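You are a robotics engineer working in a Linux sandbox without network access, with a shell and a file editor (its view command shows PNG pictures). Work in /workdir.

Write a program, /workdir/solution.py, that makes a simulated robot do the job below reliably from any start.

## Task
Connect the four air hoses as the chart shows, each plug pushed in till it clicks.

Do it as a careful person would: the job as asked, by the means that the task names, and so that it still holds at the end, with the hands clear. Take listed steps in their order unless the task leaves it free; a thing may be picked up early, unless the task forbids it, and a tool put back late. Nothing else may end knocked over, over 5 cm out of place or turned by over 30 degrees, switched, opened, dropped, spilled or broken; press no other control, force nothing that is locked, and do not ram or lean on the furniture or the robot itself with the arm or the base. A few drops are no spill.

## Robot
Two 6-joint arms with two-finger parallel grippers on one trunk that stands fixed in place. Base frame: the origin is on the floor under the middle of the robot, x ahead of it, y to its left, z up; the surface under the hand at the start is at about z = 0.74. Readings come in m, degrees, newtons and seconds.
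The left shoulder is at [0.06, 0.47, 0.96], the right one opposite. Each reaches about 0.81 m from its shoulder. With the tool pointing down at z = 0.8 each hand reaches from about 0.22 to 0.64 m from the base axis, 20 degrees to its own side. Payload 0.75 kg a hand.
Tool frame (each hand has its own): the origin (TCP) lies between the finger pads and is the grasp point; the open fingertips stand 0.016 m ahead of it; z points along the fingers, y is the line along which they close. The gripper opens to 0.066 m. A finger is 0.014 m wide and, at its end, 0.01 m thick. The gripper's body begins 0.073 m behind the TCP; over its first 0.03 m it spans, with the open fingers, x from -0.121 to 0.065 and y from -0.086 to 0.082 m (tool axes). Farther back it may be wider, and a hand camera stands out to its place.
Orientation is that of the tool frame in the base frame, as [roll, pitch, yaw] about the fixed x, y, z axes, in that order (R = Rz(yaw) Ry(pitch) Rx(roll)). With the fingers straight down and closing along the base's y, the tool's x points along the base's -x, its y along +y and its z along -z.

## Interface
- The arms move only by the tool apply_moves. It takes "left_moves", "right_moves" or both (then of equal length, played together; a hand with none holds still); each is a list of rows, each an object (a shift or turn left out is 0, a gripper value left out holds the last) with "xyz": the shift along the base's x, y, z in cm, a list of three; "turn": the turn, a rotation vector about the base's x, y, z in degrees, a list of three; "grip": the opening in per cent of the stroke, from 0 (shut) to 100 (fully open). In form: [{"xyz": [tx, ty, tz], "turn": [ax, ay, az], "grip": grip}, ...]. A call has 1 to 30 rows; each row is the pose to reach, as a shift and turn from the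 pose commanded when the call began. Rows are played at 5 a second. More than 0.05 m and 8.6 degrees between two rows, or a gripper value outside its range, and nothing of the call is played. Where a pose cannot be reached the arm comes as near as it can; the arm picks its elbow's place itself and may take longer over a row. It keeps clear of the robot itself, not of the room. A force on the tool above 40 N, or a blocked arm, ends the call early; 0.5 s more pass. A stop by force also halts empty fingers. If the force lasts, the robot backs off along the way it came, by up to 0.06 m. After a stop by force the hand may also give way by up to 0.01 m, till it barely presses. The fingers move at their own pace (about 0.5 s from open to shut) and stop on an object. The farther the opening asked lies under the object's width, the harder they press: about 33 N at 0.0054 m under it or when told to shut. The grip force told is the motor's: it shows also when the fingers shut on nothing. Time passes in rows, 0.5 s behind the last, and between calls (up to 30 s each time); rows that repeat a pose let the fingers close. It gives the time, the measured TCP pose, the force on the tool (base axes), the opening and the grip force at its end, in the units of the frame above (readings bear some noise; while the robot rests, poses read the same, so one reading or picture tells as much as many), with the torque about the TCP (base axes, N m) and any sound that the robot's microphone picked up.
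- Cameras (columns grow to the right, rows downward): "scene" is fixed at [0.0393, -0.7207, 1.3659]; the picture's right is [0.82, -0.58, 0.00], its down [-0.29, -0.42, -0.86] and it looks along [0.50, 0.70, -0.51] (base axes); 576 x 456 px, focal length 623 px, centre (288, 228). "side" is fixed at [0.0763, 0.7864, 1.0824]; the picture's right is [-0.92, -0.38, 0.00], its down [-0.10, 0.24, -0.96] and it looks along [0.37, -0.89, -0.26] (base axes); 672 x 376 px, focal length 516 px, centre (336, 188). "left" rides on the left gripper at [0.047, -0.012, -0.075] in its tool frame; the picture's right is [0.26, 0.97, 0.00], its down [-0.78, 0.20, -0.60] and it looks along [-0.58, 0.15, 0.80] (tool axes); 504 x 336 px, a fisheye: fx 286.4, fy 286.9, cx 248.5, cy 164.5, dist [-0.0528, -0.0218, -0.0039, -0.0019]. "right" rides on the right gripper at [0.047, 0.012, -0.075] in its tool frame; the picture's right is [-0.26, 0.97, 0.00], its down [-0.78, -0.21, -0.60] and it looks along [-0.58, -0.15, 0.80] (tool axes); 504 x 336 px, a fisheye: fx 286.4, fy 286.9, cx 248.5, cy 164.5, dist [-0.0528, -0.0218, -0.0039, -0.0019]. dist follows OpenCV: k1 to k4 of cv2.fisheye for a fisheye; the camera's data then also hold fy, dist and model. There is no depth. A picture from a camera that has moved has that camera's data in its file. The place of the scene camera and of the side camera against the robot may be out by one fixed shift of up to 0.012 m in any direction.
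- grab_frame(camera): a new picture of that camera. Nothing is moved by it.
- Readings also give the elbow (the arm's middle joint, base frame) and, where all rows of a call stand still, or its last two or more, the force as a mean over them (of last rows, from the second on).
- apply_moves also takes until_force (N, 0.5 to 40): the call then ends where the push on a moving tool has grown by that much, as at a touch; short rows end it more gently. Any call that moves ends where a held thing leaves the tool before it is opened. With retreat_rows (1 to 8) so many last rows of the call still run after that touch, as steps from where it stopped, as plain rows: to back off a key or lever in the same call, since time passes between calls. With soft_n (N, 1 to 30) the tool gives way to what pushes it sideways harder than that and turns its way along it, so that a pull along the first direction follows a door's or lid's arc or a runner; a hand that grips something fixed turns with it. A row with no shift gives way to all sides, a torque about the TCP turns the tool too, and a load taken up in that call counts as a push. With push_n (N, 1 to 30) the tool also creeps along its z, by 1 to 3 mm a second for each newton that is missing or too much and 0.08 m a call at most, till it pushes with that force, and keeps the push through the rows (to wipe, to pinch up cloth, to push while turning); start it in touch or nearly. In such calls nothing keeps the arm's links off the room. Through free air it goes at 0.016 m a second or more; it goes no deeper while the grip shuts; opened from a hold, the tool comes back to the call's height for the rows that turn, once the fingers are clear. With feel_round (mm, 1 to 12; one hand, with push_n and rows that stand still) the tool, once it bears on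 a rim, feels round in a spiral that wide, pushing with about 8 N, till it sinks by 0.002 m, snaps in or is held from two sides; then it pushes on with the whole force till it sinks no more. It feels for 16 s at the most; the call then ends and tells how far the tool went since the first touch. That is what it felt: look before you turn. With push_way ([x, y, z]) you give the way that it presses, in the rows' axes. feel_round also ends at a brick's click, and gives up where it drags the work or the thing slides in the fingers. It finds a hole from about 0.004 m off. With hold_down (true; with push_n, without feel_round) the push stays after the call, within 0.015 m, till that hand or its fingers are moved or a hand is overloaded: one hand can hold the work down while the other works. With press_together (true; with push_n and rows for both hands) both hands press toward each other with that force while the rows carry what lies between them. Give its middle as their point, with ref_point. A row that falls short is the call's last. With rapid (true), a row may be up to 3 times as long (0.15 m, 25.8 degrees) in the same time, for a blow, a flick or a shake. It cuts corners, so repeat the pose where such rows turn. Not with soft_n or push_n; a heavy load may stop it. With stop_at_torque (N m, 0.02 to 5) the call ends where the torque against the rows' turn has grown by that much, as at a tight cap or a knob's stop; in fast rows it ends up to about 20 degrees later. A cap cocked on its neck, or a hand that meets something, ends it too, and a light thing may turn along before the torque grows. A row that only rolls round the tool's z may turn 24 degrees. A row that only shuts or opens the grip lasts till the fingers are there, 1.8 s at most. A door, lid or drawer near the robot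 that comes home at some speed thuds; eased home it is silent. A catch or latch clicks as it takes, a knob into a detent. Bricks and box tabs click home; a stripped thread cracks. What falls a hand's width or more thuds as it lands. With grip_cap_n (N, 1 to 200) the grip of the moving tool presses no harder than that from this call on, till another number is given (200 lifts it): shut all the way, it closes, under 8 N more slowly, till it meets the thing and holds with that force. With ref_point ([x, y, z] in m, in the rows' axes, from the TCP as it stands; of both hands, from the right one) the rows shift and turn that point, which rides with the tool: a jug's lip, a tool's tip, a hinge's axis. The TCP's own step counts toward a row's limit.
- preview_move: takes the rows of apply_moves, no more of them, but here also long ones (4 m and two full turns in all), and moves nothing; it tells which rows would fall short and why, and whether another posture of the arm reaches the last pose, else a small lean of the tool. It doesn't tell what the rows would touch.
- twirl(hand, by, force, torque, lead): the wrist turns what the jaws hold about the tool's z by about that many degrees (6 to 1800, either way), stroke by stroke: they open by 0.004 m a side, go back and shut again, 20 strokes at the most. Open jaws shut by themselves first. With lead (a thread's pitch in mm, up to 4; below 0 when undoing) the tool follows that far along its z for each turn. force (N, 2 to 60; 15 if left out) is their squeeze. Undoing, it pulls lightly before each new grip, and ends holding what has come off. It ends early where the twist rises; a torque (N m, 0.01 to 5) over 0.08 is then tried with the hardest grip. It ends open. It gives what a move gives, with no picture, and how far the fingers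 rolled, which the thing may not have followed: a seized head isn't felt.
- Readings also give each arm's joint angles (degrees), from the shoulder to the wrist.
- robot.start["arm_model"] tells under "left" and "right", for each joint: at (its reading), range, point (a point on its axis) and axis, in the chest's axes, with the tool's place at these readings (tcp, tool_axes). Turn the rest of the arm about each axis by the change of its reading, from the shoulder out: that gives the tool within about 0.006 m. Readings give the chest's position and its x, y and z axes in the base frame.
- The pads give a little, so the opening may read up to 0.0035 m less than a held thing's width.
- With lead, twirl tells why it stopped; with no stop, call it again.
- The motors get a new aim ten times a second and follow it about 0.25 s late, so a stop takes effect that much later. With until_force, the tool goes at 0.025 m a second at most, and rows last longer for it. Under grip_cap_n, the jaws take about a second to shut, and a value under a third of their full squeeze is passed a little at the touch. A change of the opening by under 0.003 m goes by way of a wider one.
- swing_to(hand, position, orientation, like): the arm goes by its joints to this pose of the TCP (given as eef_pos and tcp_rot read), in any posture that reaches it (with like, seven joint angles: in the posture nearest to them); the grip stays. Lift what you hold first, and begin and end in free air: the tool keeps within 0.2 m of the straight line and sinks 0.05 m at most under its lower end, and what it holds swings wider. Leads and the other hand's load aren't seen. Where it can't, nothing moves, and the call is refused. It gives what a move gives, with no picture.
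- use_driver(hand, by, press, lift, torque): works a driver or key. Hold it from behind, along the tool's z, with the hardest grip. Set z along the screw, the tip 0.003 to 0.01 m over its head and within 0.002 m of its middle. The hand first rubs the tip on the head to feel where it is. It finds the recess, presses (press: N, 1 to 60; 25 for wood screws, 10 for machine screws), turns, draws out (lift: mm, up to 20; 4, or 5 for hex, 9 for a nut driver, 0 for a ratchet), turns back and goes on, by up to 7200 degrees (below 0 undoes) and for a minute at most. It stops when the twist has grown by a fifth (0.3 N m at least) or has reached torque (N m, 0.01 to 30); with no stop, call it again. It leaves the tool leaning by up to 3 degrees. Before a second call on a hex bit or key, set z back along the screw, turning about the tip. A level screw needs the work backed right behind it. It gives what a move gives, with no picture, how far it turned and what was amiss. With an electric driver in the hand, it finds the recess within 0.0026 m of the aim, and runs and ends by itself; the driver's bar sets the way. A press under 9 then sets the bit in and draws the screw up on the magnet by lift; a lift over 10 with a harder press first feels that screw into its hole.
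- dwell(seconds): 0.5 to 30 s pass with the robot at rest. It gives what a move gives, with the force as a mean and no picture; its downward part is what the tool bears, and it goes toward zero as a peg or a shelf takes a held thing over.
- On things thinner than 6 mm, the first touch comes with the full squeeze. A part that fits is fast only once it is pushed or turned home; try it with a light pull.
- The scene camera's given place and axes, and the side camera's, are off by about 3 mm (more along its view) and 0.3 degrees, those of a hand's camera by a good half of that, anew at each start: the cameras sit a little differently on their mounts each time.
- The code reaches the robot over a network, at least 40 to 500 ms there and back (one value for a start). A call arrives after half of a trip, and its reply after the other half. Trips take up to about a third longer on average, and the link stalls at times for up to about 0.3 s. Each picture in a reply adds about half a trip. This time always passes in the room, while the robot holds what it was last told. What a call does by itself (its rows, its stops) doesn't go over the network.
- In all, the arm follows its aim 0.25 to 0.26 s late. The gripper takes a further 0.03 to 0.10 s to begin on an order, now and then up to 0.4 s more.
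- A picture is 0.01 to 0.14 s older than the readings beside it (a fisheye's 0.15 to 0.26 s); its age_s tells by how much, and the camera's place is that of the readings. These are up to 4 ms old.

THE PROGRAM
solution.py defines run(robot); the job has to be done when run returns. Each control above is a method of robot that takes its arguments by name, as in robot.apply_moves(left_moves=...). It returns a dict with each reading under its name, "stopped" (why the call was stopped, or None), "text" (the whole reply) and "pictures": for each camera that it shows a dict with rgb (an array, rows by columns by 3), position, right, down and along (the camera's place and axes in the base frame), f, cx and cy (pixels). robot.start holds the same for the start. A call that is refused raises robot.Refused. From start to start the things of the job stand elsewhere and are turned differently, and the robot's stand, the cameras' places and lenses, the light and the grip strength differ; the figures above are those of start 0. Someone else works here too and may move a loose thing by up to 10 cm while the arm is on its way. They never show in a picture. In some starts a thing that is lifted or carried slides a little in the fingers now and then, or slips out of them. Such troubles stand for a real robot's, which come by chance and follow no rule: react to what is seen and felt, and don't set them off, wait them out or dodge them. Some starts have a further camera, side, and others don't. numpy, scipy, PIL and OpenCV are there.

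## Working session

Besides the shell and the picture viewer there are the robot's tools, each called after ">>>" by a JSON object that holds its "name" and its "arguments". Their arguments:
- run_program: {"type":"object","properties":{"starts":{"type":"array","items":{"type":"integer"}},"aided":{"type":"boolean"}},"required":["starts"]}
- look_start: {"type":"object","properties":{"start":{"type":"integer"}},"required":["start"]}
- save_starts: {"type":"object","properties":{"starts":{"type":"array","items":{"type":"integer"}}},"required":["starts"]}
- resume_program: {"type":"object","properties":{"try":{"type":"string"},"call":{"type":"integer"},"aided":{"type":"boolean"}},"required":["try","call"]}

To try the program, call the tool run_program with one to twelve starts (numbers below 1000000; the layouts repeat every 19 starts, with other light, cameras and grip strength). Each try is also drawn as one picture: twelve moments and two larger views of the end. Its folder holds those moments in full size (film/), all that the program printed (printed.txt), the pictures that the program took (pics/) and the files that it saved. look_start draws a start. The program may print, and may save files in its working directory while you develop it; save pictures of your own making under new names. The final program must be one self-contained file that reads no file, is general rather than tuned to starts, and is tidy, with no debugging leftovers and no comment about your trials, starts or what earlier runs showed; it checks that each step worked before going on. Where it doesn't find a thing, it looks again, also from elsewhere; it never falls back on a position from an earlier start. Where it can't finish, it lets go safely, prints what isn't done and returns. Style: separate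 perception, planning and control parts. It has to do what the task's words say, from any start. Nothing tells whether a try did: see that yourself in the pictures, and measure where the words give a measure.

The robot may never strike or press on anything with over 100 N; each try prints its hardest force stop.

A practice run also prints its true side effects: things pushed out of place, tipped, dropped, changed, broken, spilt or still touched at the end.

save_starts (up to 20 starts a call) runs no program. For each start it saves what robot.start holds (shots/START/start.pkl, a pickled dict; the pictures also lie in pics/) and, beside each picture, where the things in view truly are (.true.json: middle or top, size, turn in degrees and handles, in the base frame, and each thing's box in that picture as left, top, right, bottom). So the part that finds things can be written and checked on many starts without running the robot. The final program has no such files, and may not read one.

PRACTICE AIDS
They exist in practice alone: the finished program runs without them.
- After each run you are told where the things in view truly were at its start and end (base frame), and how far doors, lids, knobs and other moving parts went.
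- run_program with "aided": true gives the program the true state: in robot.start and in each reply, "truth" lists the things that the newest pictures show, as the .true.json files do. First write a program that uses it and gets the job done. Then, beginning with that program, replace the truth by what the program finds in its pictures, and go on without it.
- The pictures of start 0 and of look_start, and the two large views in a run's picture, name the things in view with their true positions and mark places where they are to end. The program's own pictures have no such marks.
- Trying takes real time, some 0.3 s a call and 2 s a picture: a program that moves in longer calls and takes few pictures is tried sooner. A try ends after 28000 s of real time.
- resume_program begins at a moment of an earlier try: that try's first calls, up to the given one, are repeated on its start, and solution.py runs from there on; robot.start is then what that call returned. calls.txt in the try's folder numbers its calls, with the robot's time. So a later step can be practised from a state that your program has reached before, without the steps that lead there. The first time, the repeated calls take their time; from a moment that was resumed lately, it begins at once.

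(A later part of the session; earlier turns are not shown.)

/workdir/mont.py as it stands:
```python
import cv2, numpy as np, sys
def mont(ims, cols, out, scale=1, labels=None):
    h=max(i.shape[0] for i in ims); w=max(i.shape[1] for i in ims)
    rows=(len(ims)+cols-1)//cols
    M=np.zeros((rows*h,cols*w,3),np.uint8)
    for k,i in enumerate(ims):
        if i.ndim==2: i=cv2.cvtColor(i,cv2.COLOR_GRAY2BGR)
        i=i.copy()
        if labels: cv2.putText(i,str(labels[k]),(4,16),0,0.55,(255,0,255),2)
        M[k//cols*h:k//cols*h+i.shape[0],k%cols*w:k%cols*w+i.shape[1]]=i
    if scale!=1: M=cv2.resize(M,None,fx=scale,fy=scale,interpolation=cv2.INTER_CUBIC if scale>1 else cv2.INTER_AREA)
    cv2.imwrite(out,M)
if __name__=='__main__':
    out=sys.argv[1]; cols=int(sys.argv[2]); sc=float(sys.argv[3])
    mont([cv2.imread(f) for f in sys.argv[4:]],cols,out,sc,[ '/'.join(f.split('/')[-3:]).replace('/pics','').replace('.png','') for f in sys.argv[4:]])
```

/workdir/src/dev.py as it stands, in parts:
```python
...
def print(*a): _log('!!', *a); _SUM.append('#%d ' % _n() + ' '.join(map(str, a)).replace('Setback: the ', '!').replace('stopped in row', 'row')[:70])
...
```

View /workdir/runs/020_start100/film.png

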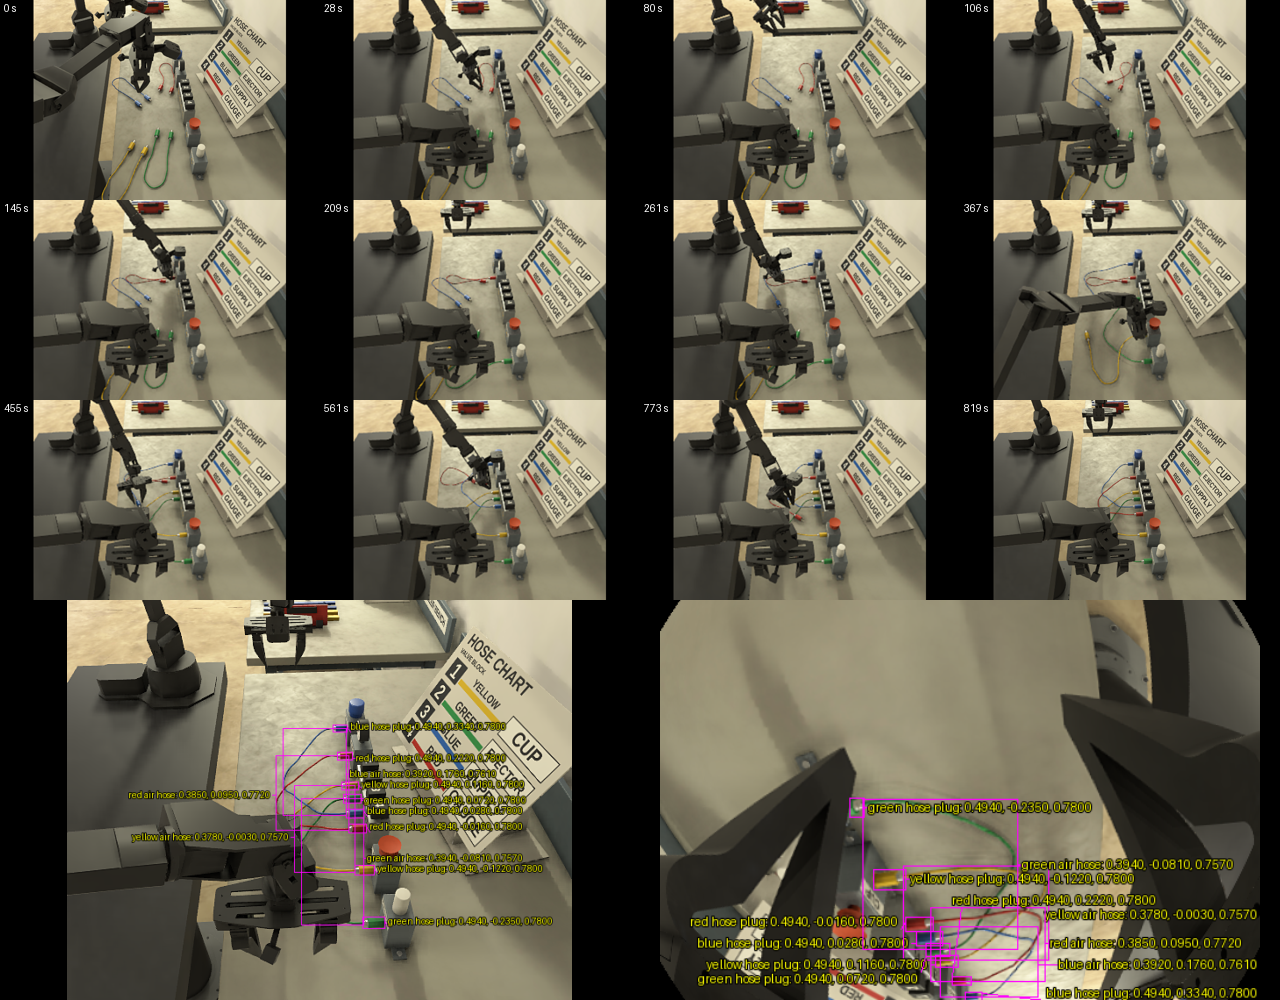

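```bash
cd /workdir && ls runs/020_start100 && ls runs/020_start100/pics | wc -l && cat runs/020_start100/printed.txt | head -20 && grep -n -i "stop\|block" runs/020_start100/calls.txt | cut -c1-260 | head; head -5 runs/020_start100/calls.txt | cut -c1-300; grep -n -i "stop\|block" runs/020_start107/calls.txt | cut -c1-260; cat src/dev.py
```

```text
calls.txt
film
film.png
pics
printed.txt
solution.py
258
Setback: the red plug doesn't stay where it is seen.
Setback: the left arm: stopped in row 19 (left hand): the arm was blocked; the commanded pose is now the measured one.
Setback: the left arm: stopped in row 10 (left hand): the force on the tool passed its limit at 40 N (the readings are from after the stop); the commanded pose is now the measured one.
Setback: the left arm: stopped in row 11 (left hand): the force on the tool passed its limit at 40 N (the readings are from after the stop); the commanded pose is now the measured one.
Setback: the fingers closed to 12.5 mm, not on the red barrel alone.
1 1.1 s swing_to
2 4.5 s apply_moves
3 5.4 s swing_to
4 7.8 s apply_moves
5 8.1 s grab_frame


# ---- development wrapper (not part of the final program) ----
import pickle, time, traceback, builtins
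np.set_printoptions(precision=2, suppress=True, linewidth=200)
_CAP = 1200
LOG = []; _OUT = []; _SUM = []; _STATE = []
def _n(): return len(LOG) - 1
def _log(*a): _OUT.append(' '.join(map(str, a)))
def print(*a): _log('!!', *a); _SUM.append('#%d ' % _n() + ' '.join(map(str, a)).replace('Setback: the ', '!').replace('stopped in row', 'row')[:70])
class _Rec:
    def __init__(s, r): s._r = r; s.start = r.start; s.Refused = r.Refused; LOG.append(('start', {}, r.start))
    def __getattr__(s, k):
        f = getattr(s._r, k)
        def g(**a):
            if LOG[-1][2].get('time_s', 0) > _CAP and k == 'apply_moves': raise SystemError('time cap')
            try: r = f(**a)
            except s.Refused as e: _log('REFUSED', k, e); raise
            LOG.append((k, a, r))
            for l in r['text'].splitlines():
                if l.startswith('heard'): _log('      #%d' % _n(), l)
            return r
        return g
def _pose(T):
    return '(%.4f %.4f %.4f) yaw %.1f pitch %.1f' % (*T[:3, 3], np.degrees(heading(T)), np.degrees(np.arcsin(T[2, 0])))
def _wrap(cls, name, after=None, before=None):
    f = getattr(cls, name); static = isinstance(cls.__dict__[name], staticmethod)
    def g(*a, **k):
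        if before: before(*a, **k)
        t = time.process_time(); r = f(*a, **k)
        _CPU[name] = _CPU.get(name, 0) + time.process_time() - t
        if after: after(r, *a, **k)
        return r
    setattr(cls, name, staticmethod(g) if static else g)
_CPU = {}
def _follow(r, s, path, *a, **k):
    g = s.calibration.tool(s.hand, path[-1])
    _log('      #%d %s t=%.0f' % (_n(), s.hand[0], s.link.readings['time_s']), s.tool[:3, 3] * 1000, 'miss', (s.tool - g)[:3, 3] * 1000, 'bias', np.degrees(s.bias), 'F', s.force, 'w', s.opening)
_wrap(Arm, 'follow', _follow)
_wrap(Arm, 'press', lambda r, s, *st: _log('      #%d press %.0f' % (_n(), np.linalg.norm(st[-1][1])), 'miss', (s.tool - st[-1][0])[:3, 3] * 1000, np.degrees(twist_between(st[-1][0], s.tool)[3:]), 'lack', np.degrees(s.aim - s.joints), 'F', s.force, 'w', s.opening))
_wrap(Arm, 'grip', lambda r, s, o: _log('      #%d grip' % _n(), o, s.opening, 'F', s.force, _pose(s.tool)))
def _loc(r, s, arm, *a, **k):
    c = s.calibration
    _log('    #%d locate' % _n(), arm.hand, None if r is None else twist_between(c.fixture, r) * ([1000] * 3 + [57.3] * 3), _pose(c.fixture), np.degrees(c.offsets(arm.hand)))
_wrap(Eyes, 'locate', _loc)
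def _plugs(r): return '; '.join('%s%s %.3f %.3f %.3f %.0f l%.1f' % (p.colour[0], '' if p.port is None else p.port, *p.pose[:3, 3], np.degrees(heading(p.pose)), p.lead) for p in r)
_wrap(Eyes, 'look', lambda r, s, arm, **k: _log('    #%d plugs' % _n(), _plugs(r), ('chart', s.chart.pose[:2, 3], len(s.chart.labels)) if k else ''))
def _pic(r, s, arm): _STATE.append(dict(n=_n(), hand=arm.hand, camera=r.camera, tool=r.tool, opening=arm.opening, fixture=s.calibration.fixture, home=dict(s.bench.home), hold=arm.hold and arm.hold.pose, values=s.calibration.values, loose=[(p.colour, p.pose, p.port) for p in s.bench.loose]))
_wrap(Eyes, 'picture', _pic)
_wrap(Eyes, 'look_at_held', lambda r, s, arm, **k: (k and arm.hold.snared and _SUM.append('SNARED')) or _log('    #%d held' % _n(), arm.hold.pose[:3, 3] * 1000, 'lean %.1f yaw %.1f' % (np.degrees(np.arctan2(arm.hold.pose[2, 0], -arm.hold.pose[0, 0])), np.degrees(arm.hold.pose[1, 0])), 'firm', arm.hold.firm, 'snared', arm.hold.snared, 'w', arm.opening))
_wrap(Eyes, 'look_at_ports', lambda r, s, arm, c: _log('    #%d PORTS' % _n(), {p: d and round(d * 1000, 1) for p, d in r.items()}))
def _g(g): return '%s %s %.3f %s cost %.1f direct %d' % (g.hand, g.grip.part.name, g.grip.opening, g.angles, g.cost, g.direct)
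def _step(r, s, *w):
    _log('STEP #%d' % _n(), r and (r.plug.colour, r.plug.port, _pose(r.plug.pose), _g(r.grasp))); _log('   known', _plugs(s.bench.loose), 'stale', [p.port for p in s.bench.loose if p not in s.bench.fresh])
    if r: _SUM.append('%s%d%s%s' % (r.plug.colour[0], r.plug.port, r.grasp.hand[0].upper(), {SIDES: '', ENDS: '-ends', HOSE: '-hose'}[r.grasp.grip.part]))
_wrap(Planner, 'next_step', _step); _wrap(Planner, 'tug', _step, lambda s, *a: print('TUG', a))
_wrap(Planner, 'best_spot'); _wrap(Planner, 'best_grasp'); _wrap(Job, 'survey'); _wrap(Planner, 'route')
_wrap(Hands, '_regard', lambda r, s, arm, st, b: _log('  REGARD', _g(st.grasp), _pose(st.plug.pose), 'grip', _pose(st.grasp.grip.pose)))
_wrap(Hands, '_lay_down', None, lambda s, arm, spot: (_log('  LAY', _pose(spot), 'doubtful', arm.hold.doubtful), _SUM.append('back' if arm.hold.doubtful else 'lay')))
_wrap(Hands, '_sight', lambda r, s, arm, a: _log('  SIGHT', r and (r.tip(arm.tool) * 1000, round(np.degrees(r.roll)))))
_wrap(Hands, '_enter', lambda r, s, arm, a, n: (_log('  ENTER', a.entered(arm.tool), a.tip(arm.tool) * 1000, 'nudge', n * 1000), a.entered(arm.tool) or _SUM.append('miss')))
_wrap(Hands, '_latch', lambda r, s, arm, a: (_log('  PUSH', r, a.tip(arm.tool) * 1000), _SUM.append('ok' if a.port in s.clicked else 'NOCLICK')))
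_wrap(Hands, 'press_seated', None, lambda s, p: (_log('press_seated', p.port, _pose(p.pose)), _SUM.append('press%d' % p.port)))
_wrap(Job, 'read_chart', lambda r, s: (_log('CHART #%d' % _n(), r, '\n', np.hstack([s.chart._likeness(sp, ports) for sp, ports, _ in s.chart.COLUMNS])), _SUM.append('chart#%d' % _n() + ('' if r == {'yellow': (2, 6), 'green': (3, 7), 'blue': (4, 0), 'red': (5, 1)} else ' WRONG'))))
_wrap(Job, 'inspect', None, lambda s, c: (_log('INSPECT #%d' % _n()), _SUM.append('inspect')))
_wrap(Job, '_take_best')
_PRESS_ALL = False
if _PRESS_ALL:
    _cp = Job.check_ports
    def _check(s, arm, colours, slack):
        if slack < 0.002:
            for p in colours: s.hands.clicked.discard(p) if p % 2 and p not in s.pressed_again else None
            slack = -0.01 if not all(p in s.pressed_again for p in colours) else slack
        return _cp(s, arm, colours, slack)
    Job.check_ports = _check
_run = run
def run(robot):
    try: _run(_Rec(robot))
    except Exception: print(traceback.format_exc()[-300:]); _log(traceback.format_exc())
    finally:
        _log('cpu', {k: round(v) for k, v in _CPU.items()})
        open('log.txt', 'w').write('\n'.join(_OUT) + '\n'); builtins.print(' '.join(_SUM)[-700:], 't=%.0f' % max(r.get('time_s', 0) for _, _, r in LOG))
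        pickle.dump(_STATE, open('state.pkl', 'wb'))
        pickle.dump([(k, a, dict(r, pictures={c: {n: v for n, v in p.items() if n != 'rgb'} for c, p in r['pictures'].items()})) for k, a, r in LOG], open('log.pkl', 'wb'))
```

```bash
cd /workdir && ls runs/020_start100/film runs/020_start100/pics | head -40; sed -n 250,345p runs/020_start100/calls.txt | tr '\n' ';' | sed 's/apply_moves/mv/g; s/grab_frame/PIC/g'; echo; grep -n swing_to runs/020_start100/calls.txt; grep -n swing_to runs/020_start107/calls.txt; cat t_view.py; cat runs/020_start100/pics/$(ls runs/020_start100/pics | grep json | sed -n 50p)
```

```text
runs/020_start100/film:
00_0s.png
01_28s.png
02_80s.png
03_106s.png
04_145s.png
05_209s.png
06_261s.png
07_367s.png
08_455s.png
09_561s.png
10_773s.png
11_819s.png

runs/020_start100/pics:
000_left.json
000_left.png
000_right.json
000_right.png
000_scene.json
000_scene.png
000_side.json
000_side.png
006_left.json
006_left.png
009_left.json
009_left.png
011_left.json
011_left.png
014_left.json
014_left.png
016_left.json
016_left.png
019_left.json
019_left.png
021_left.json
021_left.png
025_right.json
025_right.png
028_right.json
250 456.1 s mv;251 457.9 s mv;252 458.2 s PIC;253 463.3 s mv;254 465.6 s mv;255 465.9 s PIC;256 467.9 s mv;257 468.1 s PIC;258 469.9 s mv;259 472.5 s mv;260 473.8 s mv;261 475.4 s mv;262 477.5 s mv;263 478.9 s mv;264 480.4 s mv;265 480.6 s PIC;266 484.7 s mv;267 484.9 s PIC;268 491.5 s mv;269 491.7 s PIC;270 494.1 s mv;271 494.3 s PIC;272 496.6 s mv;273 496.9 s PIC;274 499.3 s mv;275 499.6 s PIC;276 501.7 s mv;277 502.9 s mv;278 504.2 s mv;279 504.4 s PIC;280 506.8 s mv;281 508.2 s mv;282 509.9 s mv;283 514.7 s mv;284 515.8 s swing_to;285 518.5 s mv;286 519.5 s swing_to;287 522.4 s mv;288 523.6 s mv;289 524.7 s swing_to;290 526.4 s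 mv;291 526.7 s PIC;292 528.7 s mv;293 530.2 s mv;294 532.0 s mv;295 533.3 s mv;296 534.9 s mv;297 536.2 s mv;298 537.5 s mv;299 539.0 s mv;300 541.6 s mv;301 542.7 s mv;302 544.2 s mv;303 545.6 s mv;304 547.2 s mv;305 548.9 s mv;306 550.3 s mv;307 551.9 s mv;308 553.2 s mv;309 554.6 s mv;310 556.0 s mv;311 558.1 s mv;312 559.5 s mv;313 561.0 s mv;314 563.1 s mv;315 563.3 s PIC;316 567.6 s mv;317 571.4 s mv;318 573.0 s mv;319 574.7 s mv;320 576.1 s mv;321 577.6 s mv;322 579.0 s mv;323 580.3 s mv;324 581.7 s mv;325 583.8 s mv;326 585.1 s mv;327 586.9 s mv;328 588.6 s mv;329 588.8 s PIC;330 590.8 s mv;331 591.0 s PIC;332 592.9 s mv;333 594.6 s mv;334 596.4 s mv;335 597.8 s mv;336 599.1 s mv;337 600.5 s mv;338 601.6 s mv;339 602.8 s mv;340 604.5 s mv;341 605.9 s mv;342 607.4 s mv;343 609.7 s mv;344 609.9 s PIC;345 611.9 s mv;
1:1 1.1 s swing_to
3:3 5.4 s swing_to
284:284 515.8 s swing_to
286:286 519.5 s swing_to
289:289 524.7 s swing_to
1:1 1.1 s swing_to
3:3 5.3 s swing_to
255:255 464.9 s swing_to
308:308 554.5 s swing_to
373:373 658.7 s swing_to
from t_rec import *
import json
from mont import mont
def state(run): return {s['n']:s for s in pickle.load(open(f'runs/{run}/state.pkl','rb'))}
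def load(run,n,S=None):
    S=S or state(run); s=S[n]; fs=sorted((f for f in __import__('os').listdir(f'runs/{run}/pics') if f.endswith('png') and not f.startswith('000')),key=lambda f:int(f.split('_')[0]))
    f=f"runs/{run}/pics/"+fs[len(fs)-len(S)+sorted(S).index(n)][:-4]; assert f.endswith(s['hand'])
    d=json.load(open(f+'.json')); d['rgb']=cv2.imread(f+'.png')[...,::-1].copy()
    return Picture(d,s['camera'],s['tool'],s['opening']),d['rgb'][...,::-1].copy(),s
def draw(im,pic,pose,col=(255,0,255),k=1):
    for P in (BARREL,NIPPLE):
        u=(pic.project(carry(pose,P))+0.5)*k-0.5; cv2.polylines(im,[cv2.convexHull(np.round(u*16).astype(np.int32))],True,col,1,cv2.LINE_AA,4)
if __name__=='__main__':
    ims=[];lab=[]
    for a in sys.argv[1:]:
        run,ns=a.split(':'); S=state(run)
        for n in ns.split(','):
            n=max(k for k in S if k<=int(n)); pic,im,s=load(run,n,S)
            if s['hold'] is None:
                b=Bench(); b.home=s['home']
                for p in b.update(pic,s['fixture']): draw(im,pic,p.pose)
            ims.append(im); lab.append(f'{run}#{n}')
    mont(ims,3 if len(ims)>4 else 2,'v/a.png',1,lab)
{"position": [0.3252, 0.2445, 0.8467], "right": [-0.0522, 0.9844, -0.1681], "down": [0.322, 0.176, 0.9303], "along": [0.9453, -0.0057, -0.3261], "f": 286.4, "cx": 248.5, "cy": 164.5, "fy": 286.9, "dist": [-0.0528, -0.0218, -0.0039, -0.0019], "model": "fisheye", "age_s": 0.205}
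```

```bash
cd /workdir && cat mont.py; ls runs/020_start100/pics | grep png | sort -n | tr '\n' ' '; echo;  ls runs/020_start107/pics | grep png | sort -n | tr '\n' ' '
```

```text
import cv2, numpy as np, sys
def mont(ims, cols, out, scale=1, labels=None):
    h=max(i.shape[0] for i in ims); w=max(i.shape[1] for i in ims)
    rows=(len(ims)+cols-1)//cols
    M=np.zeros((rows*h,cols*w,3),np.uint8)
    for k,i in enumerate(ims):
        if i.ndim==2: i=cv2.cvtColor(i,cv2.COLOR_GRAY2BGR)
        i=i.copy()
        if labels: cv2.putText(i,str(labels[k]),(4,16),0,0.55,(255,0,255),2)
        M[k//cols*h:k//cols*h+i.shape[0],k%cols*w:k%cols*w+i.shape[1]]=i
    if scale!=1: M=cv2.resize(M,None,fx=scale,fy=scale,interpolation=cv2.INTER_CUBIC if scale>1 else cv2.INTER_AREA)
    cv2.imwrite(out,M)
if __name__=='__main__':
    out=sys.argv[1]; cols=int(sys.argv[2]); sc=float(sys.argv[3])
    mont([cv2.imread(f) for f in sys.argv[4:]],cols,out,sc,[ '/'.join(f.split('/')[-3:]).replace('/pics','').replace('.png','') for f in sys.argv[4:]])
000_left.png 000_right.png 000_scene.png 000_side.png 006_left.png 009_left.png 011_left.png 014_left.png 016_left.png 019_left.png 021_left.png 025_right.png 028_right.png 030_right.png 033_right.png 035_right.png 038_right.png 040_right.png 044_left.png 047_left.png 050_left.png 052_left.png 064_left.png 065_right.png 068_left.png 070_left.png 075_left.png 080_left.png 082_left.png 090_left.png 093_left.png 096_right.png 099_right.png 103_right.png 107_right.png 109_right.png 116_right.png 118_right.png 127_right.png 131_left.png 132_right.png 134_left.png 136_left.png 141_left.png 145_left.png 147_left.png 156_left.png 158_left.png 159_right.png 161_left.png 163_left.png 166_left.png 170_left.png 174_left.png 181_left.png 182_right.png 184_left.png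 188_right.png 190_right.png 194_right.png 198_right.png 200_right.png 208_right.png 212_left.png 215_right.png 217_right.png 222_right.png 225_right.png 227_right.png 236_right.png 239_left.png 242_right.png 245_right.png 249_right.png 251_right.png 255_left.png 259_left.png 261_left.png 265_left.png 268_left.png 270_left.png 279_left.png 281_left.png 283_left.png 285_left.png 290_left.png 293_left.png 295_left.png 304_left.png 306_left.png 308_left.png 310_left.png 312_left.png 314_left.png 319_left.png 331_left.png 357_left.png 371_right.png 374_right.png 387_right.png 389_right.png 404_left.png 418_left.png 420_left.png 422_left.png 426_left.png 435_left.png 438_left.png 440_left.png 446_left.png 448_left.png 450_left.png 460_left.png 462_left.png 464_left.png 468_left.png 471_left.png 473_left.png 481_left.png 483_left.png 486_left.png 488_left.png 492_left.png 495_left.png 497_left.png 505_left.png 507_left.png 509_left.png 513_right.png 
000_left.png 000_right.png 000_scene.png 000_side.png 006_left.png 009_left.png 011_left.png 014_left.png 016_left.png 019_left.png 021_left.png 025_right.png 028_right.png 030_right.png 033_right.png 035_right.png 038_right.png 040_right.png 044_left.png 047_left.png 051_right.png 053_right.png 058_right.png 062_right.png 064_right.png 074_right.png 076_right.png 080_left.png 083_left.png 085_left.png 096_left.png 099_left.png 101_left.png 106_left.png 109_left.png 112_left.png 121_left.png 125_right.png 128_left.png 130_left.png 135_left.png 139_left.png 141_left.png 150_left.png 153_right.png 156_right.png 158_right.png 162_right.png 166_right.png 168_right.png 177_right.png 179_right.png 186_right.png 188_right.png 196_right.png 199_right.png 201_right.png 203_right.png 213_right.png 215_right.png 218_right.png 222_right.png 225_right.png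 227_right.png 236_right.png 238_right.png 241_left.png 244_left.png 248_left.png 250_left.png 257_right.png 259_right.png 261_right.png 265_right.png 269_right.png 271_right.png 279_right.png 281_right.png 285_left.png 287_left.png 289_left.png 301_left.png 303_left.png 305_left.png 309_left.png 312_left.png 317_left.png 319_left.png 321_left.png 325_left.png 329_left.png 331_left.png 339_left.png 341_left.png 343_left.png 345_left.png 357_left.png 359_left.png 361_left.png 365_left.png 367_left.png 373_left.png 375_left.png 377_left.png 381_left.png 384_left.png 386_left.png 395_left.png 397_left.png 436_right.png 462_left.png 475_left.png 
```

```bash
cd /workdir && cat > t_final.py <<'EOF'
import sys, os, cv2
from mont import mont
ims=[];lab=[]
for a in sys.argv[1:]:
    run,ns=a.split(':')
    calls=[int(l.split()[0]) for l in open(f'runs/{run}/calls.txt') if 'grab_frame' in l]
    fs=sorted((f for f in os.listdir(f'runs/{run}/pics') if f.endswith('png') and not f.startswith('000')),key=lambda f:int(f.split('_')[0]))
    m=dict(zip(calls,fs[len(fs)-len(calls):]))
    for n in ns.split(','):
        n=max(k for k in m if k<=int(n)); ims.append(cv2.imread(f'runs/{run}/pics/'+m[n])); lab.append(f'{run}#{n} {m[n]}')
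mont(ims,3 if len(ims)>4 else 2,'v/a.png',1,lab)
EOF
python3 t_final.py 020_start100:265,267,269,271,273,275,279,291,315
```

```text
(no output)
```

View /workdir/v/a.png

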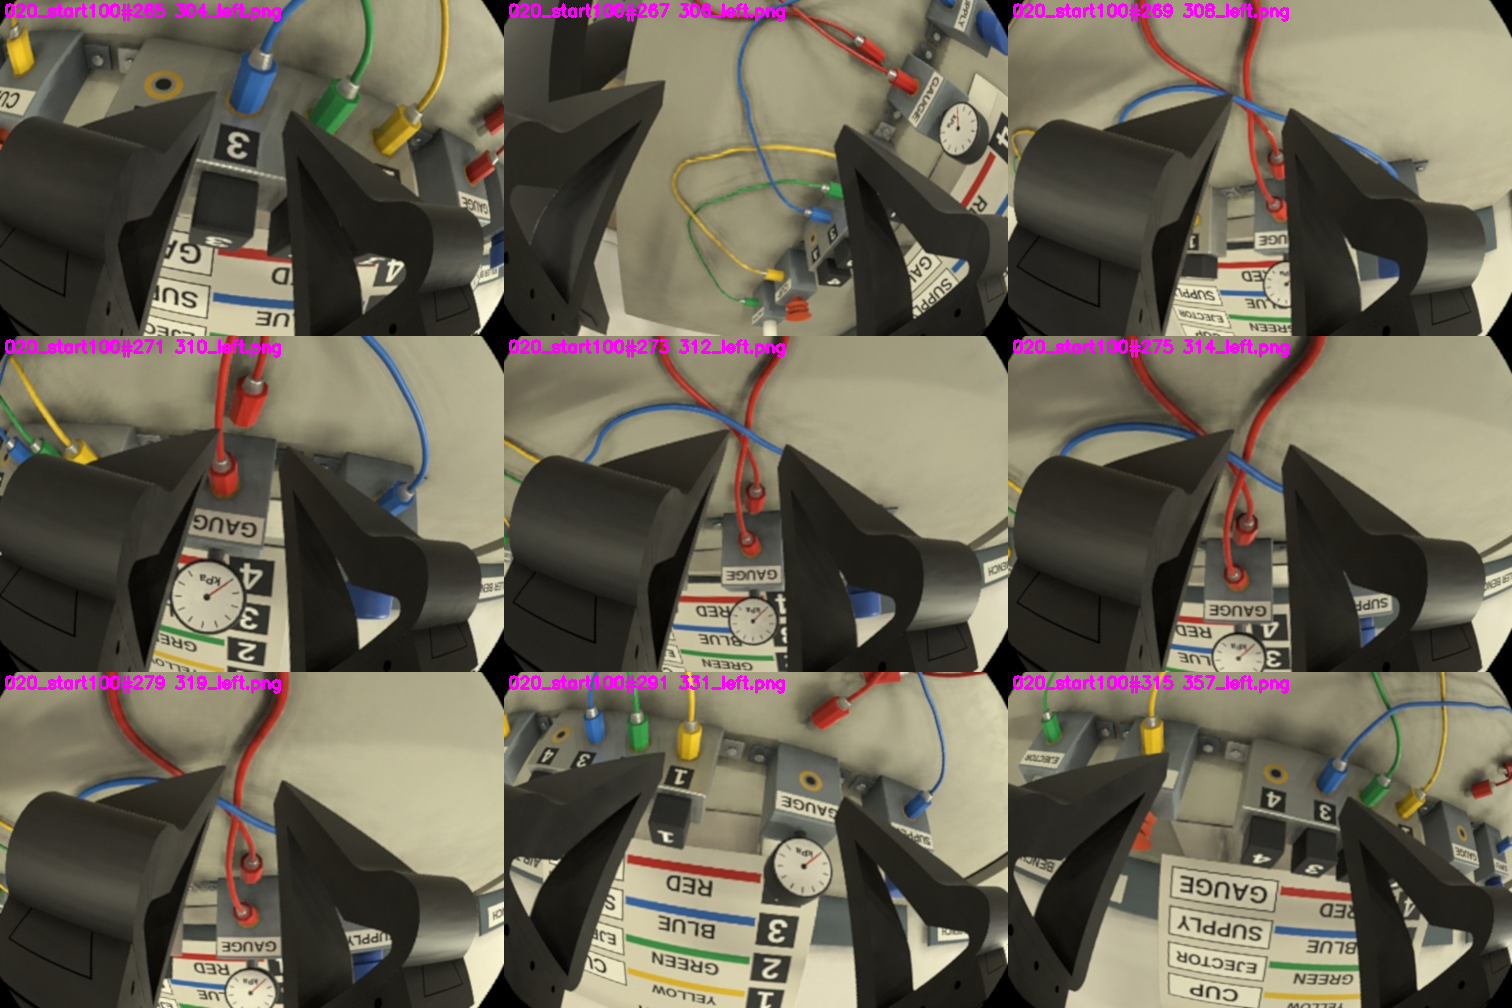

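```bash
cd /workdir && cp solution.py solution_final_020.py && cat > solution.py <<'EOF'
import cv2
def run(robot):
    s = robot.start
    print(s["text"][:900])
    for c in ("scene", "left", "side"):
        try: robot.grab_frame(camera=c)
        except Exception as e: print(c, e)
EOF
```

```text
(no output)
```

>>> {"name": "resume_program", "arguments": {"try": "020_start100", "call": 283}}

```text
start 100: the program ran to its end; ended at 510 s after 3 calls; force stops 0; side effects: ah blue hose is still touched; ah red hose is still touched; picture: runs/021_start100/film.png
truly, at the start (base frame, m): blue air hose middle [0.259, 0.203, 0.743]; blue hose plug middle [0.32, 0.084, 0.748], turned 43.0 degrees; blue hose plug middle [0.363, 0.12, 0.748], turned 43.0 degrees; yellow air hose middle [0.258, -0.265, 0.743]; yellow hose plug middle [0.292, -0.136, 0.748], turned -24.0 degrees; yellow hose plug middle [0.342, -0.162, 0.748], turned -24.0 degrees; red air hose middle [0.472, 0.3, 0.743]; red hose plug middle [0.427, 0.185, 0.748], turned -22.0 degrees; red hose plug middle [0.478, 0.163, 0.748], turned -21.0 degrees; green air hose middle [0.387, -0.215, 0.743]; green hose plug middle [0.394, -0.082, 0.748], turned -12.0 degrees; green hose plug middle [0.448, -0.097, 0.748], turned -12.0 degrees
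truly, at the end (base frame, m): blue air hose middle [0.421, 0.17, 0.802]; blue hose plug middle [0.494, 0.028, 0.779], turned 170.0 degrees; blue hose plug middle [0.494, 0.335, 0.78], turned 144.0 degrees; yellow air hose middle [0.378, -0.004, 0.758]; yellow hose plug middle [0.494, 0.116, 0.78], turned 93.0 degrees; yellow hose plug middle [0.494, -0.122, 0.78], turned -9.0 degrees; red air hose middle [0.411, 0.131, 0.78]; red hose plug middle [0.483, 0.213, 0.748], turned -37.0 degrees; red hose plug middle [0.492, 0.22, 0.781], turned 38.0 degrees; green air hose middle [0.395, -0.096, 0.751]; green hose plug middle [0.488, 0.086, 0.748], turned -35.0 degrees; green hose plug middle [0.494, -0.235, 0.78], turned -89.0 degrees; hose chart middle [0.752, 0.101, 0.898], turned -80.0 degrees
time_s: 508.9
left_eef_pos: [0.4107, 0.0952, 0.833]
left_tcp_rot: [169.3, 24.9, 147.5]
left_wrist_force: [8.5, -7.9, -7.1]
left_torque: [0.21, 0.11, 0.16]
left_width: 0.0024
left_grasp_force: 33.2
left_joint angles: [54.2, 30.6, 0.0, 95.5, -31.3, 38.8, 46.2]
left_elbow: [0.1793, 0.3047, 1.1883]
right_eef_pos: [0.3408, -0.3626, 0.9625]
right_tcp_rot: [-178.7, -2.2, -90.2]
right_wrist_force: [-0.4, 0.8, -1.0]
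right_torque: [0.01, -0.01, -0.01]
right_width: 0.0659
right_grasp_force: 0.0
right_joint angles: [22.6, -7.9, 0.0, 118.0, -2.7, 69.5, -66.3]
right_elbow: [0.0761, -0.4629, 1.2635]
left joints allow a turn about the tool's z of: [220.0, -130.0]
chest position: [0.0001, -0.0001, 0.96]
chest axes: [[1.0, -0.0001, 0.0], [0.0001, 1.0, -0.0001], [0.0, 0.0001, 1.0]]
stops so far: 1
stopped in row 19 (left hand): the arm was blocked; the commanded pose is now the measured one
```

```bash
cd /workdir && cp solution_final_020.py solution.py && ls runs/021_start100/pics | tail -8 && python3 mont.py v/a.png 2 1.2 $(ls runs/021_start100/pics/*_scene.png | tail -1) $(ls runs/021_start100/pics/*_left.png | tail -1) $(ls runs/021_start100/pics/*_side.png | tail -1)
```

```text
325_scene.json
325_scene.png
326_left.json
326_left.png
327_side.json
327_side.png
```

View /workdir/v/a.png

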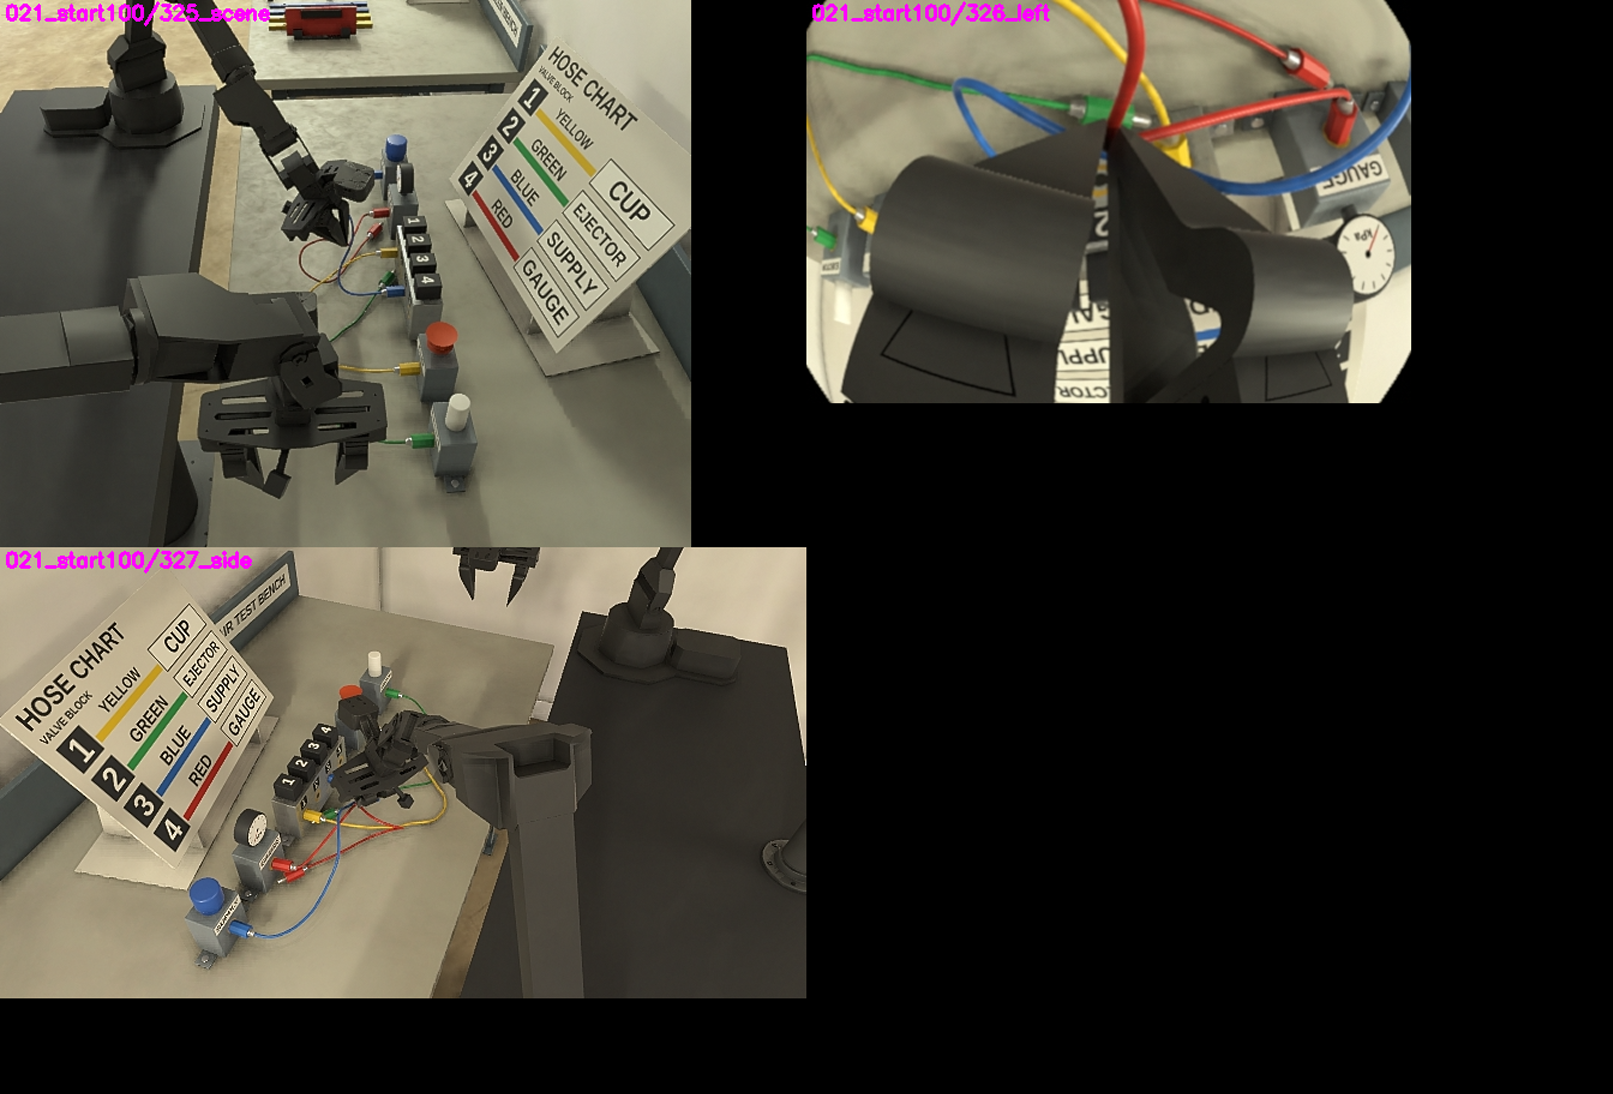

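```bash
cd /workdir && sed -n 244,262p runs/020_start107/calls.txt | tr '\n' ';' | sed 's/apply_moves/mv/g; s/grab_frame/PIC/g'; echo; sed -n 296,316p runs/020_start107/calls.txt | tr '\n' ';' | sed 's/apply_moves/mv/g; s/grab_frame/PIC/g'; echo; sed -n 350,439p runs/020_start107/calls.txt | tr '\n' ';' | sed 's/apply_moves/mv/g; s/grab_frame/PIC/g'; echo; python3 t_final.py 020_start107:250,254,260,303,307,313,345,356,400
```

```text
244 443.8 s mv;245 446.5 s mv;246 446.7 s PIC;247 452.1 s mv;248 452.2 s PIC;249 454.6 s mv;250 454.8 s PIC;251 457.6 s mv;252 458.8 s mv;253 460.5 s mv;254 464.0 s mv;255 464.9 s swing_to;256 468.2 s mv;257 469.9 s mv;258 471.1 s mv;259 472.6 s mv;260 474.6 s mv;261 474.8 s PIC;262 480.4 s mv;
296 537.7 s mv;297 537.8 s PIC;298 540.2 s mv;299 540.4 s PIC;300 542.9 s mv;301 543.0 s PIC;302 545.0 s mv;303 545.1 s PIC;304 547.5 s mv;305 548.8 s mv;306 550.4 s mv;307 553.5 s mv;308 554.5 s swing_to;309 557.8 s mv;310 559.4 s mv;311 560.7 s mv;312 562.1 s mv;313 563.9 s mv;314 564.0 s PIC;315 569.0 s mv;316 569.1 s PIC;
350 620.9 s PIC;351 622.8 s mv;352 622.9 s PIC;353 624.8 s mv;354 626.5 s mv;355 628.1 s mv;356 629.4 s mv;357 630.9 s mv;358 632.1 s mv;359 633.4 s mv;360 634.6 s mv;361 637.1 s mv;362 638.4 s mv;363 639.9 s mv;364 643.5 s mv;365 647.2 s mv;366 648.9 s mv;367 650.5 s mv;368 651.8 s mv;369 653.5 s mv;370 654.9 s mv;371 656.4 s mv;372 657.8 s mv;373 658.7 s swing_to;374 660.3 s mv;375 661.6 s mv;376 663.0 s mv;377 664.5 s mv;378 666.0 s mv;379 667.7 s mv;380 668.9 s mv;381 670.4 s mv;382 671.6 s mv;383 672.9 s mv;384 674.1 s mv;385 676.6 s mv;386 678.5 s mv;387 680.0 s mv;388 681.9 s mv;389 682.1 s PIC;390 683.9 s mv;391 685.3 s mv;392 687.0 s mv;393 688.3 s mv;394 689.5 s mv;395 690.8 s mv;396 692.0 s mv;397 693.3 s mv;398 695.3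 s mv;399 697.0 s mv;400 698.5 s mv;401 700.0 s mv;402 701.4 s mv;403 703.1 s mv;404 704.4 s mv;405 705.6 s mv;406 706.9 s mv;407 708.0 s mv;408 709.0 s mv;409 710.7 s mv;410 711.9 s mv;411 713.4 s mv;412 717.4 s mv;413 721.1 s mv;414 721.2 s PIC;415 722.8 s mv;416 724.5 s mv;417 726.2 s mv;418 727.4 s mv;419 728.7 s mv;420 729.9 s mv;421 731.0 s mv;422 732.0 s mv;423 733.7 s mv;424 735.0 s mv;425 736.4 s mv;426 738.2 s mv;427 738.3 s PIC;428 739.9 s mv;429 741.6 s mv;430 743.2 s mv;431 744.5 s mv;432 745.7 s mv;433 747.0 s mv;434 748.3 s mv;435 749.5 s mv;436 751.6 s mv;437 752.9 s mv;438 754.3 s mv;439 758.1 s mv;
```

View /workdir/v/a.png

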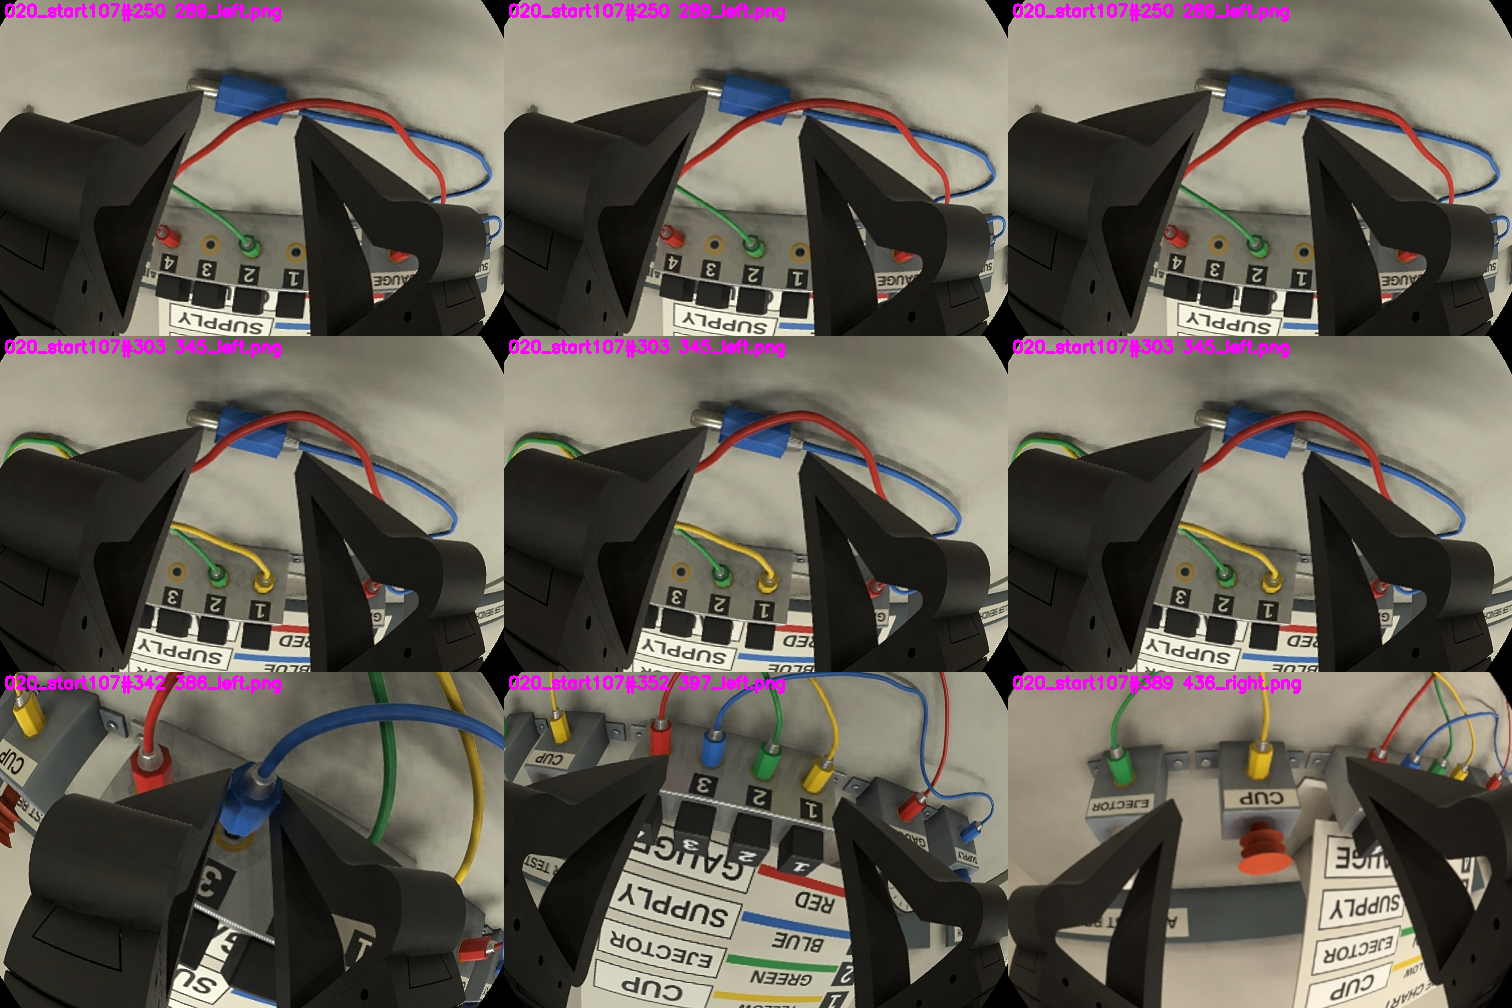

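```bash
cd /workdir && python3 - <<'EOF'
import glob,re,collections
import numpy as np
click=[];noclick=[]
for f in sorted(glob.glob('runs/01[6-9]_*/log.txt')):
    L=open(f).read().splitlines()
    heard={int(m.group(1)) for l in L for m in [re.match(r'\s+#(\d+) heard.*(snap|click)',l)] if m}
    for l in L:
        m=re.match(r'\s+#(\d+) press (\d+) .* F \[(.*?)\]',l)
        if m and int(m.group(2))>=9:
            F=np.array(m.group(3).split(),float); (click if int(m.group(1)) in heard else noclick).append((int(m.group(2)),-F[0],np.linalg.norm(F)))
click=np.array(click);noclick=np.array(noclick)
for name,A in(('click',click),('no',noclick)):
    for k in (9,14,19,24):
        a=A[A[:,0]==k]
        if len(a): print(name,k,len(a),'Fx',np.percentile(a[:,1],[0,5,50,95,100]).round(1),'|F|',np.percentile(a[:,2],[50,95,100]).round(1))
EOF
grep -h "heard" runs/01*/log.txt | sed 's/.*heard/heard/' | sed 's/[0-9.]\+/N/g' | sort | uniq -c | sort -rn | head; grep -n "!!.*\(force\|blocked\|didn't get\)" runs/01[5-9]*/log.txt | cut -c1-150
```

```text
click 9 3 Fx [15.  15.2 16.5 18.6 18.8] |F| [19.6 19.7 19.7]
click 14 260 Fx [ 6.2 16.1 21.  26.4 29. ] |F| [23.9 33.9 36.8]
click 19 19 Fx [12.9 16.4 19.5 25.  28.7] |F| [21.5 27.9 35.6]
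no 9 317 Fx [-1.4  6.7 18.4 22.8 24.9] |F| [21.5 32.  35.3]
no 14 55 Fx [ 9.  14.1 19.6 26.6 29. ] |F| [21.7 31.7 38.5]
no 19 35 Fx [13.6 14.8 21.2 26.9 28.2] |F| [23.6 29.9 34.1]
no 24 34 Fx [16.6 19.2 25.7 30.7 32.7] |F| [27.7 32.8 35.6]
    507 heard: snap
      7 heard: pop
      5 heard to clickN
      1 heard: thud, thud, thud
      1 heard: thud, thud
runs/015_start39/log.txt:349:!! Setback: the left arm: stopped in row 15 (left hand): the force on the tool passed its limit at 40 N (the readings are
runs/015_start39/log.txt:498:!! Setback: the left arm: stopped in row 14 (left hand): the force on the tool passed its limit at 40 N (the readings are
runs/017_start40/log.txt:351:!! Setback: the right arm didn't get where it should.
runs/019_start66/log.txt:468:!! Setback: the right arm: stopped in row 4 (right hand): the force on the tool passed its limit at 40 N (the readings ar
runs/019_start67/log.txt:408:!! Setback: the right arm didn't get where it should.
runs/019_start97/log.txt:561:!! Setback: the right arm: stopped in row 14 (right hand): the force on the tool passed its limit at 40 N (the readings a
```

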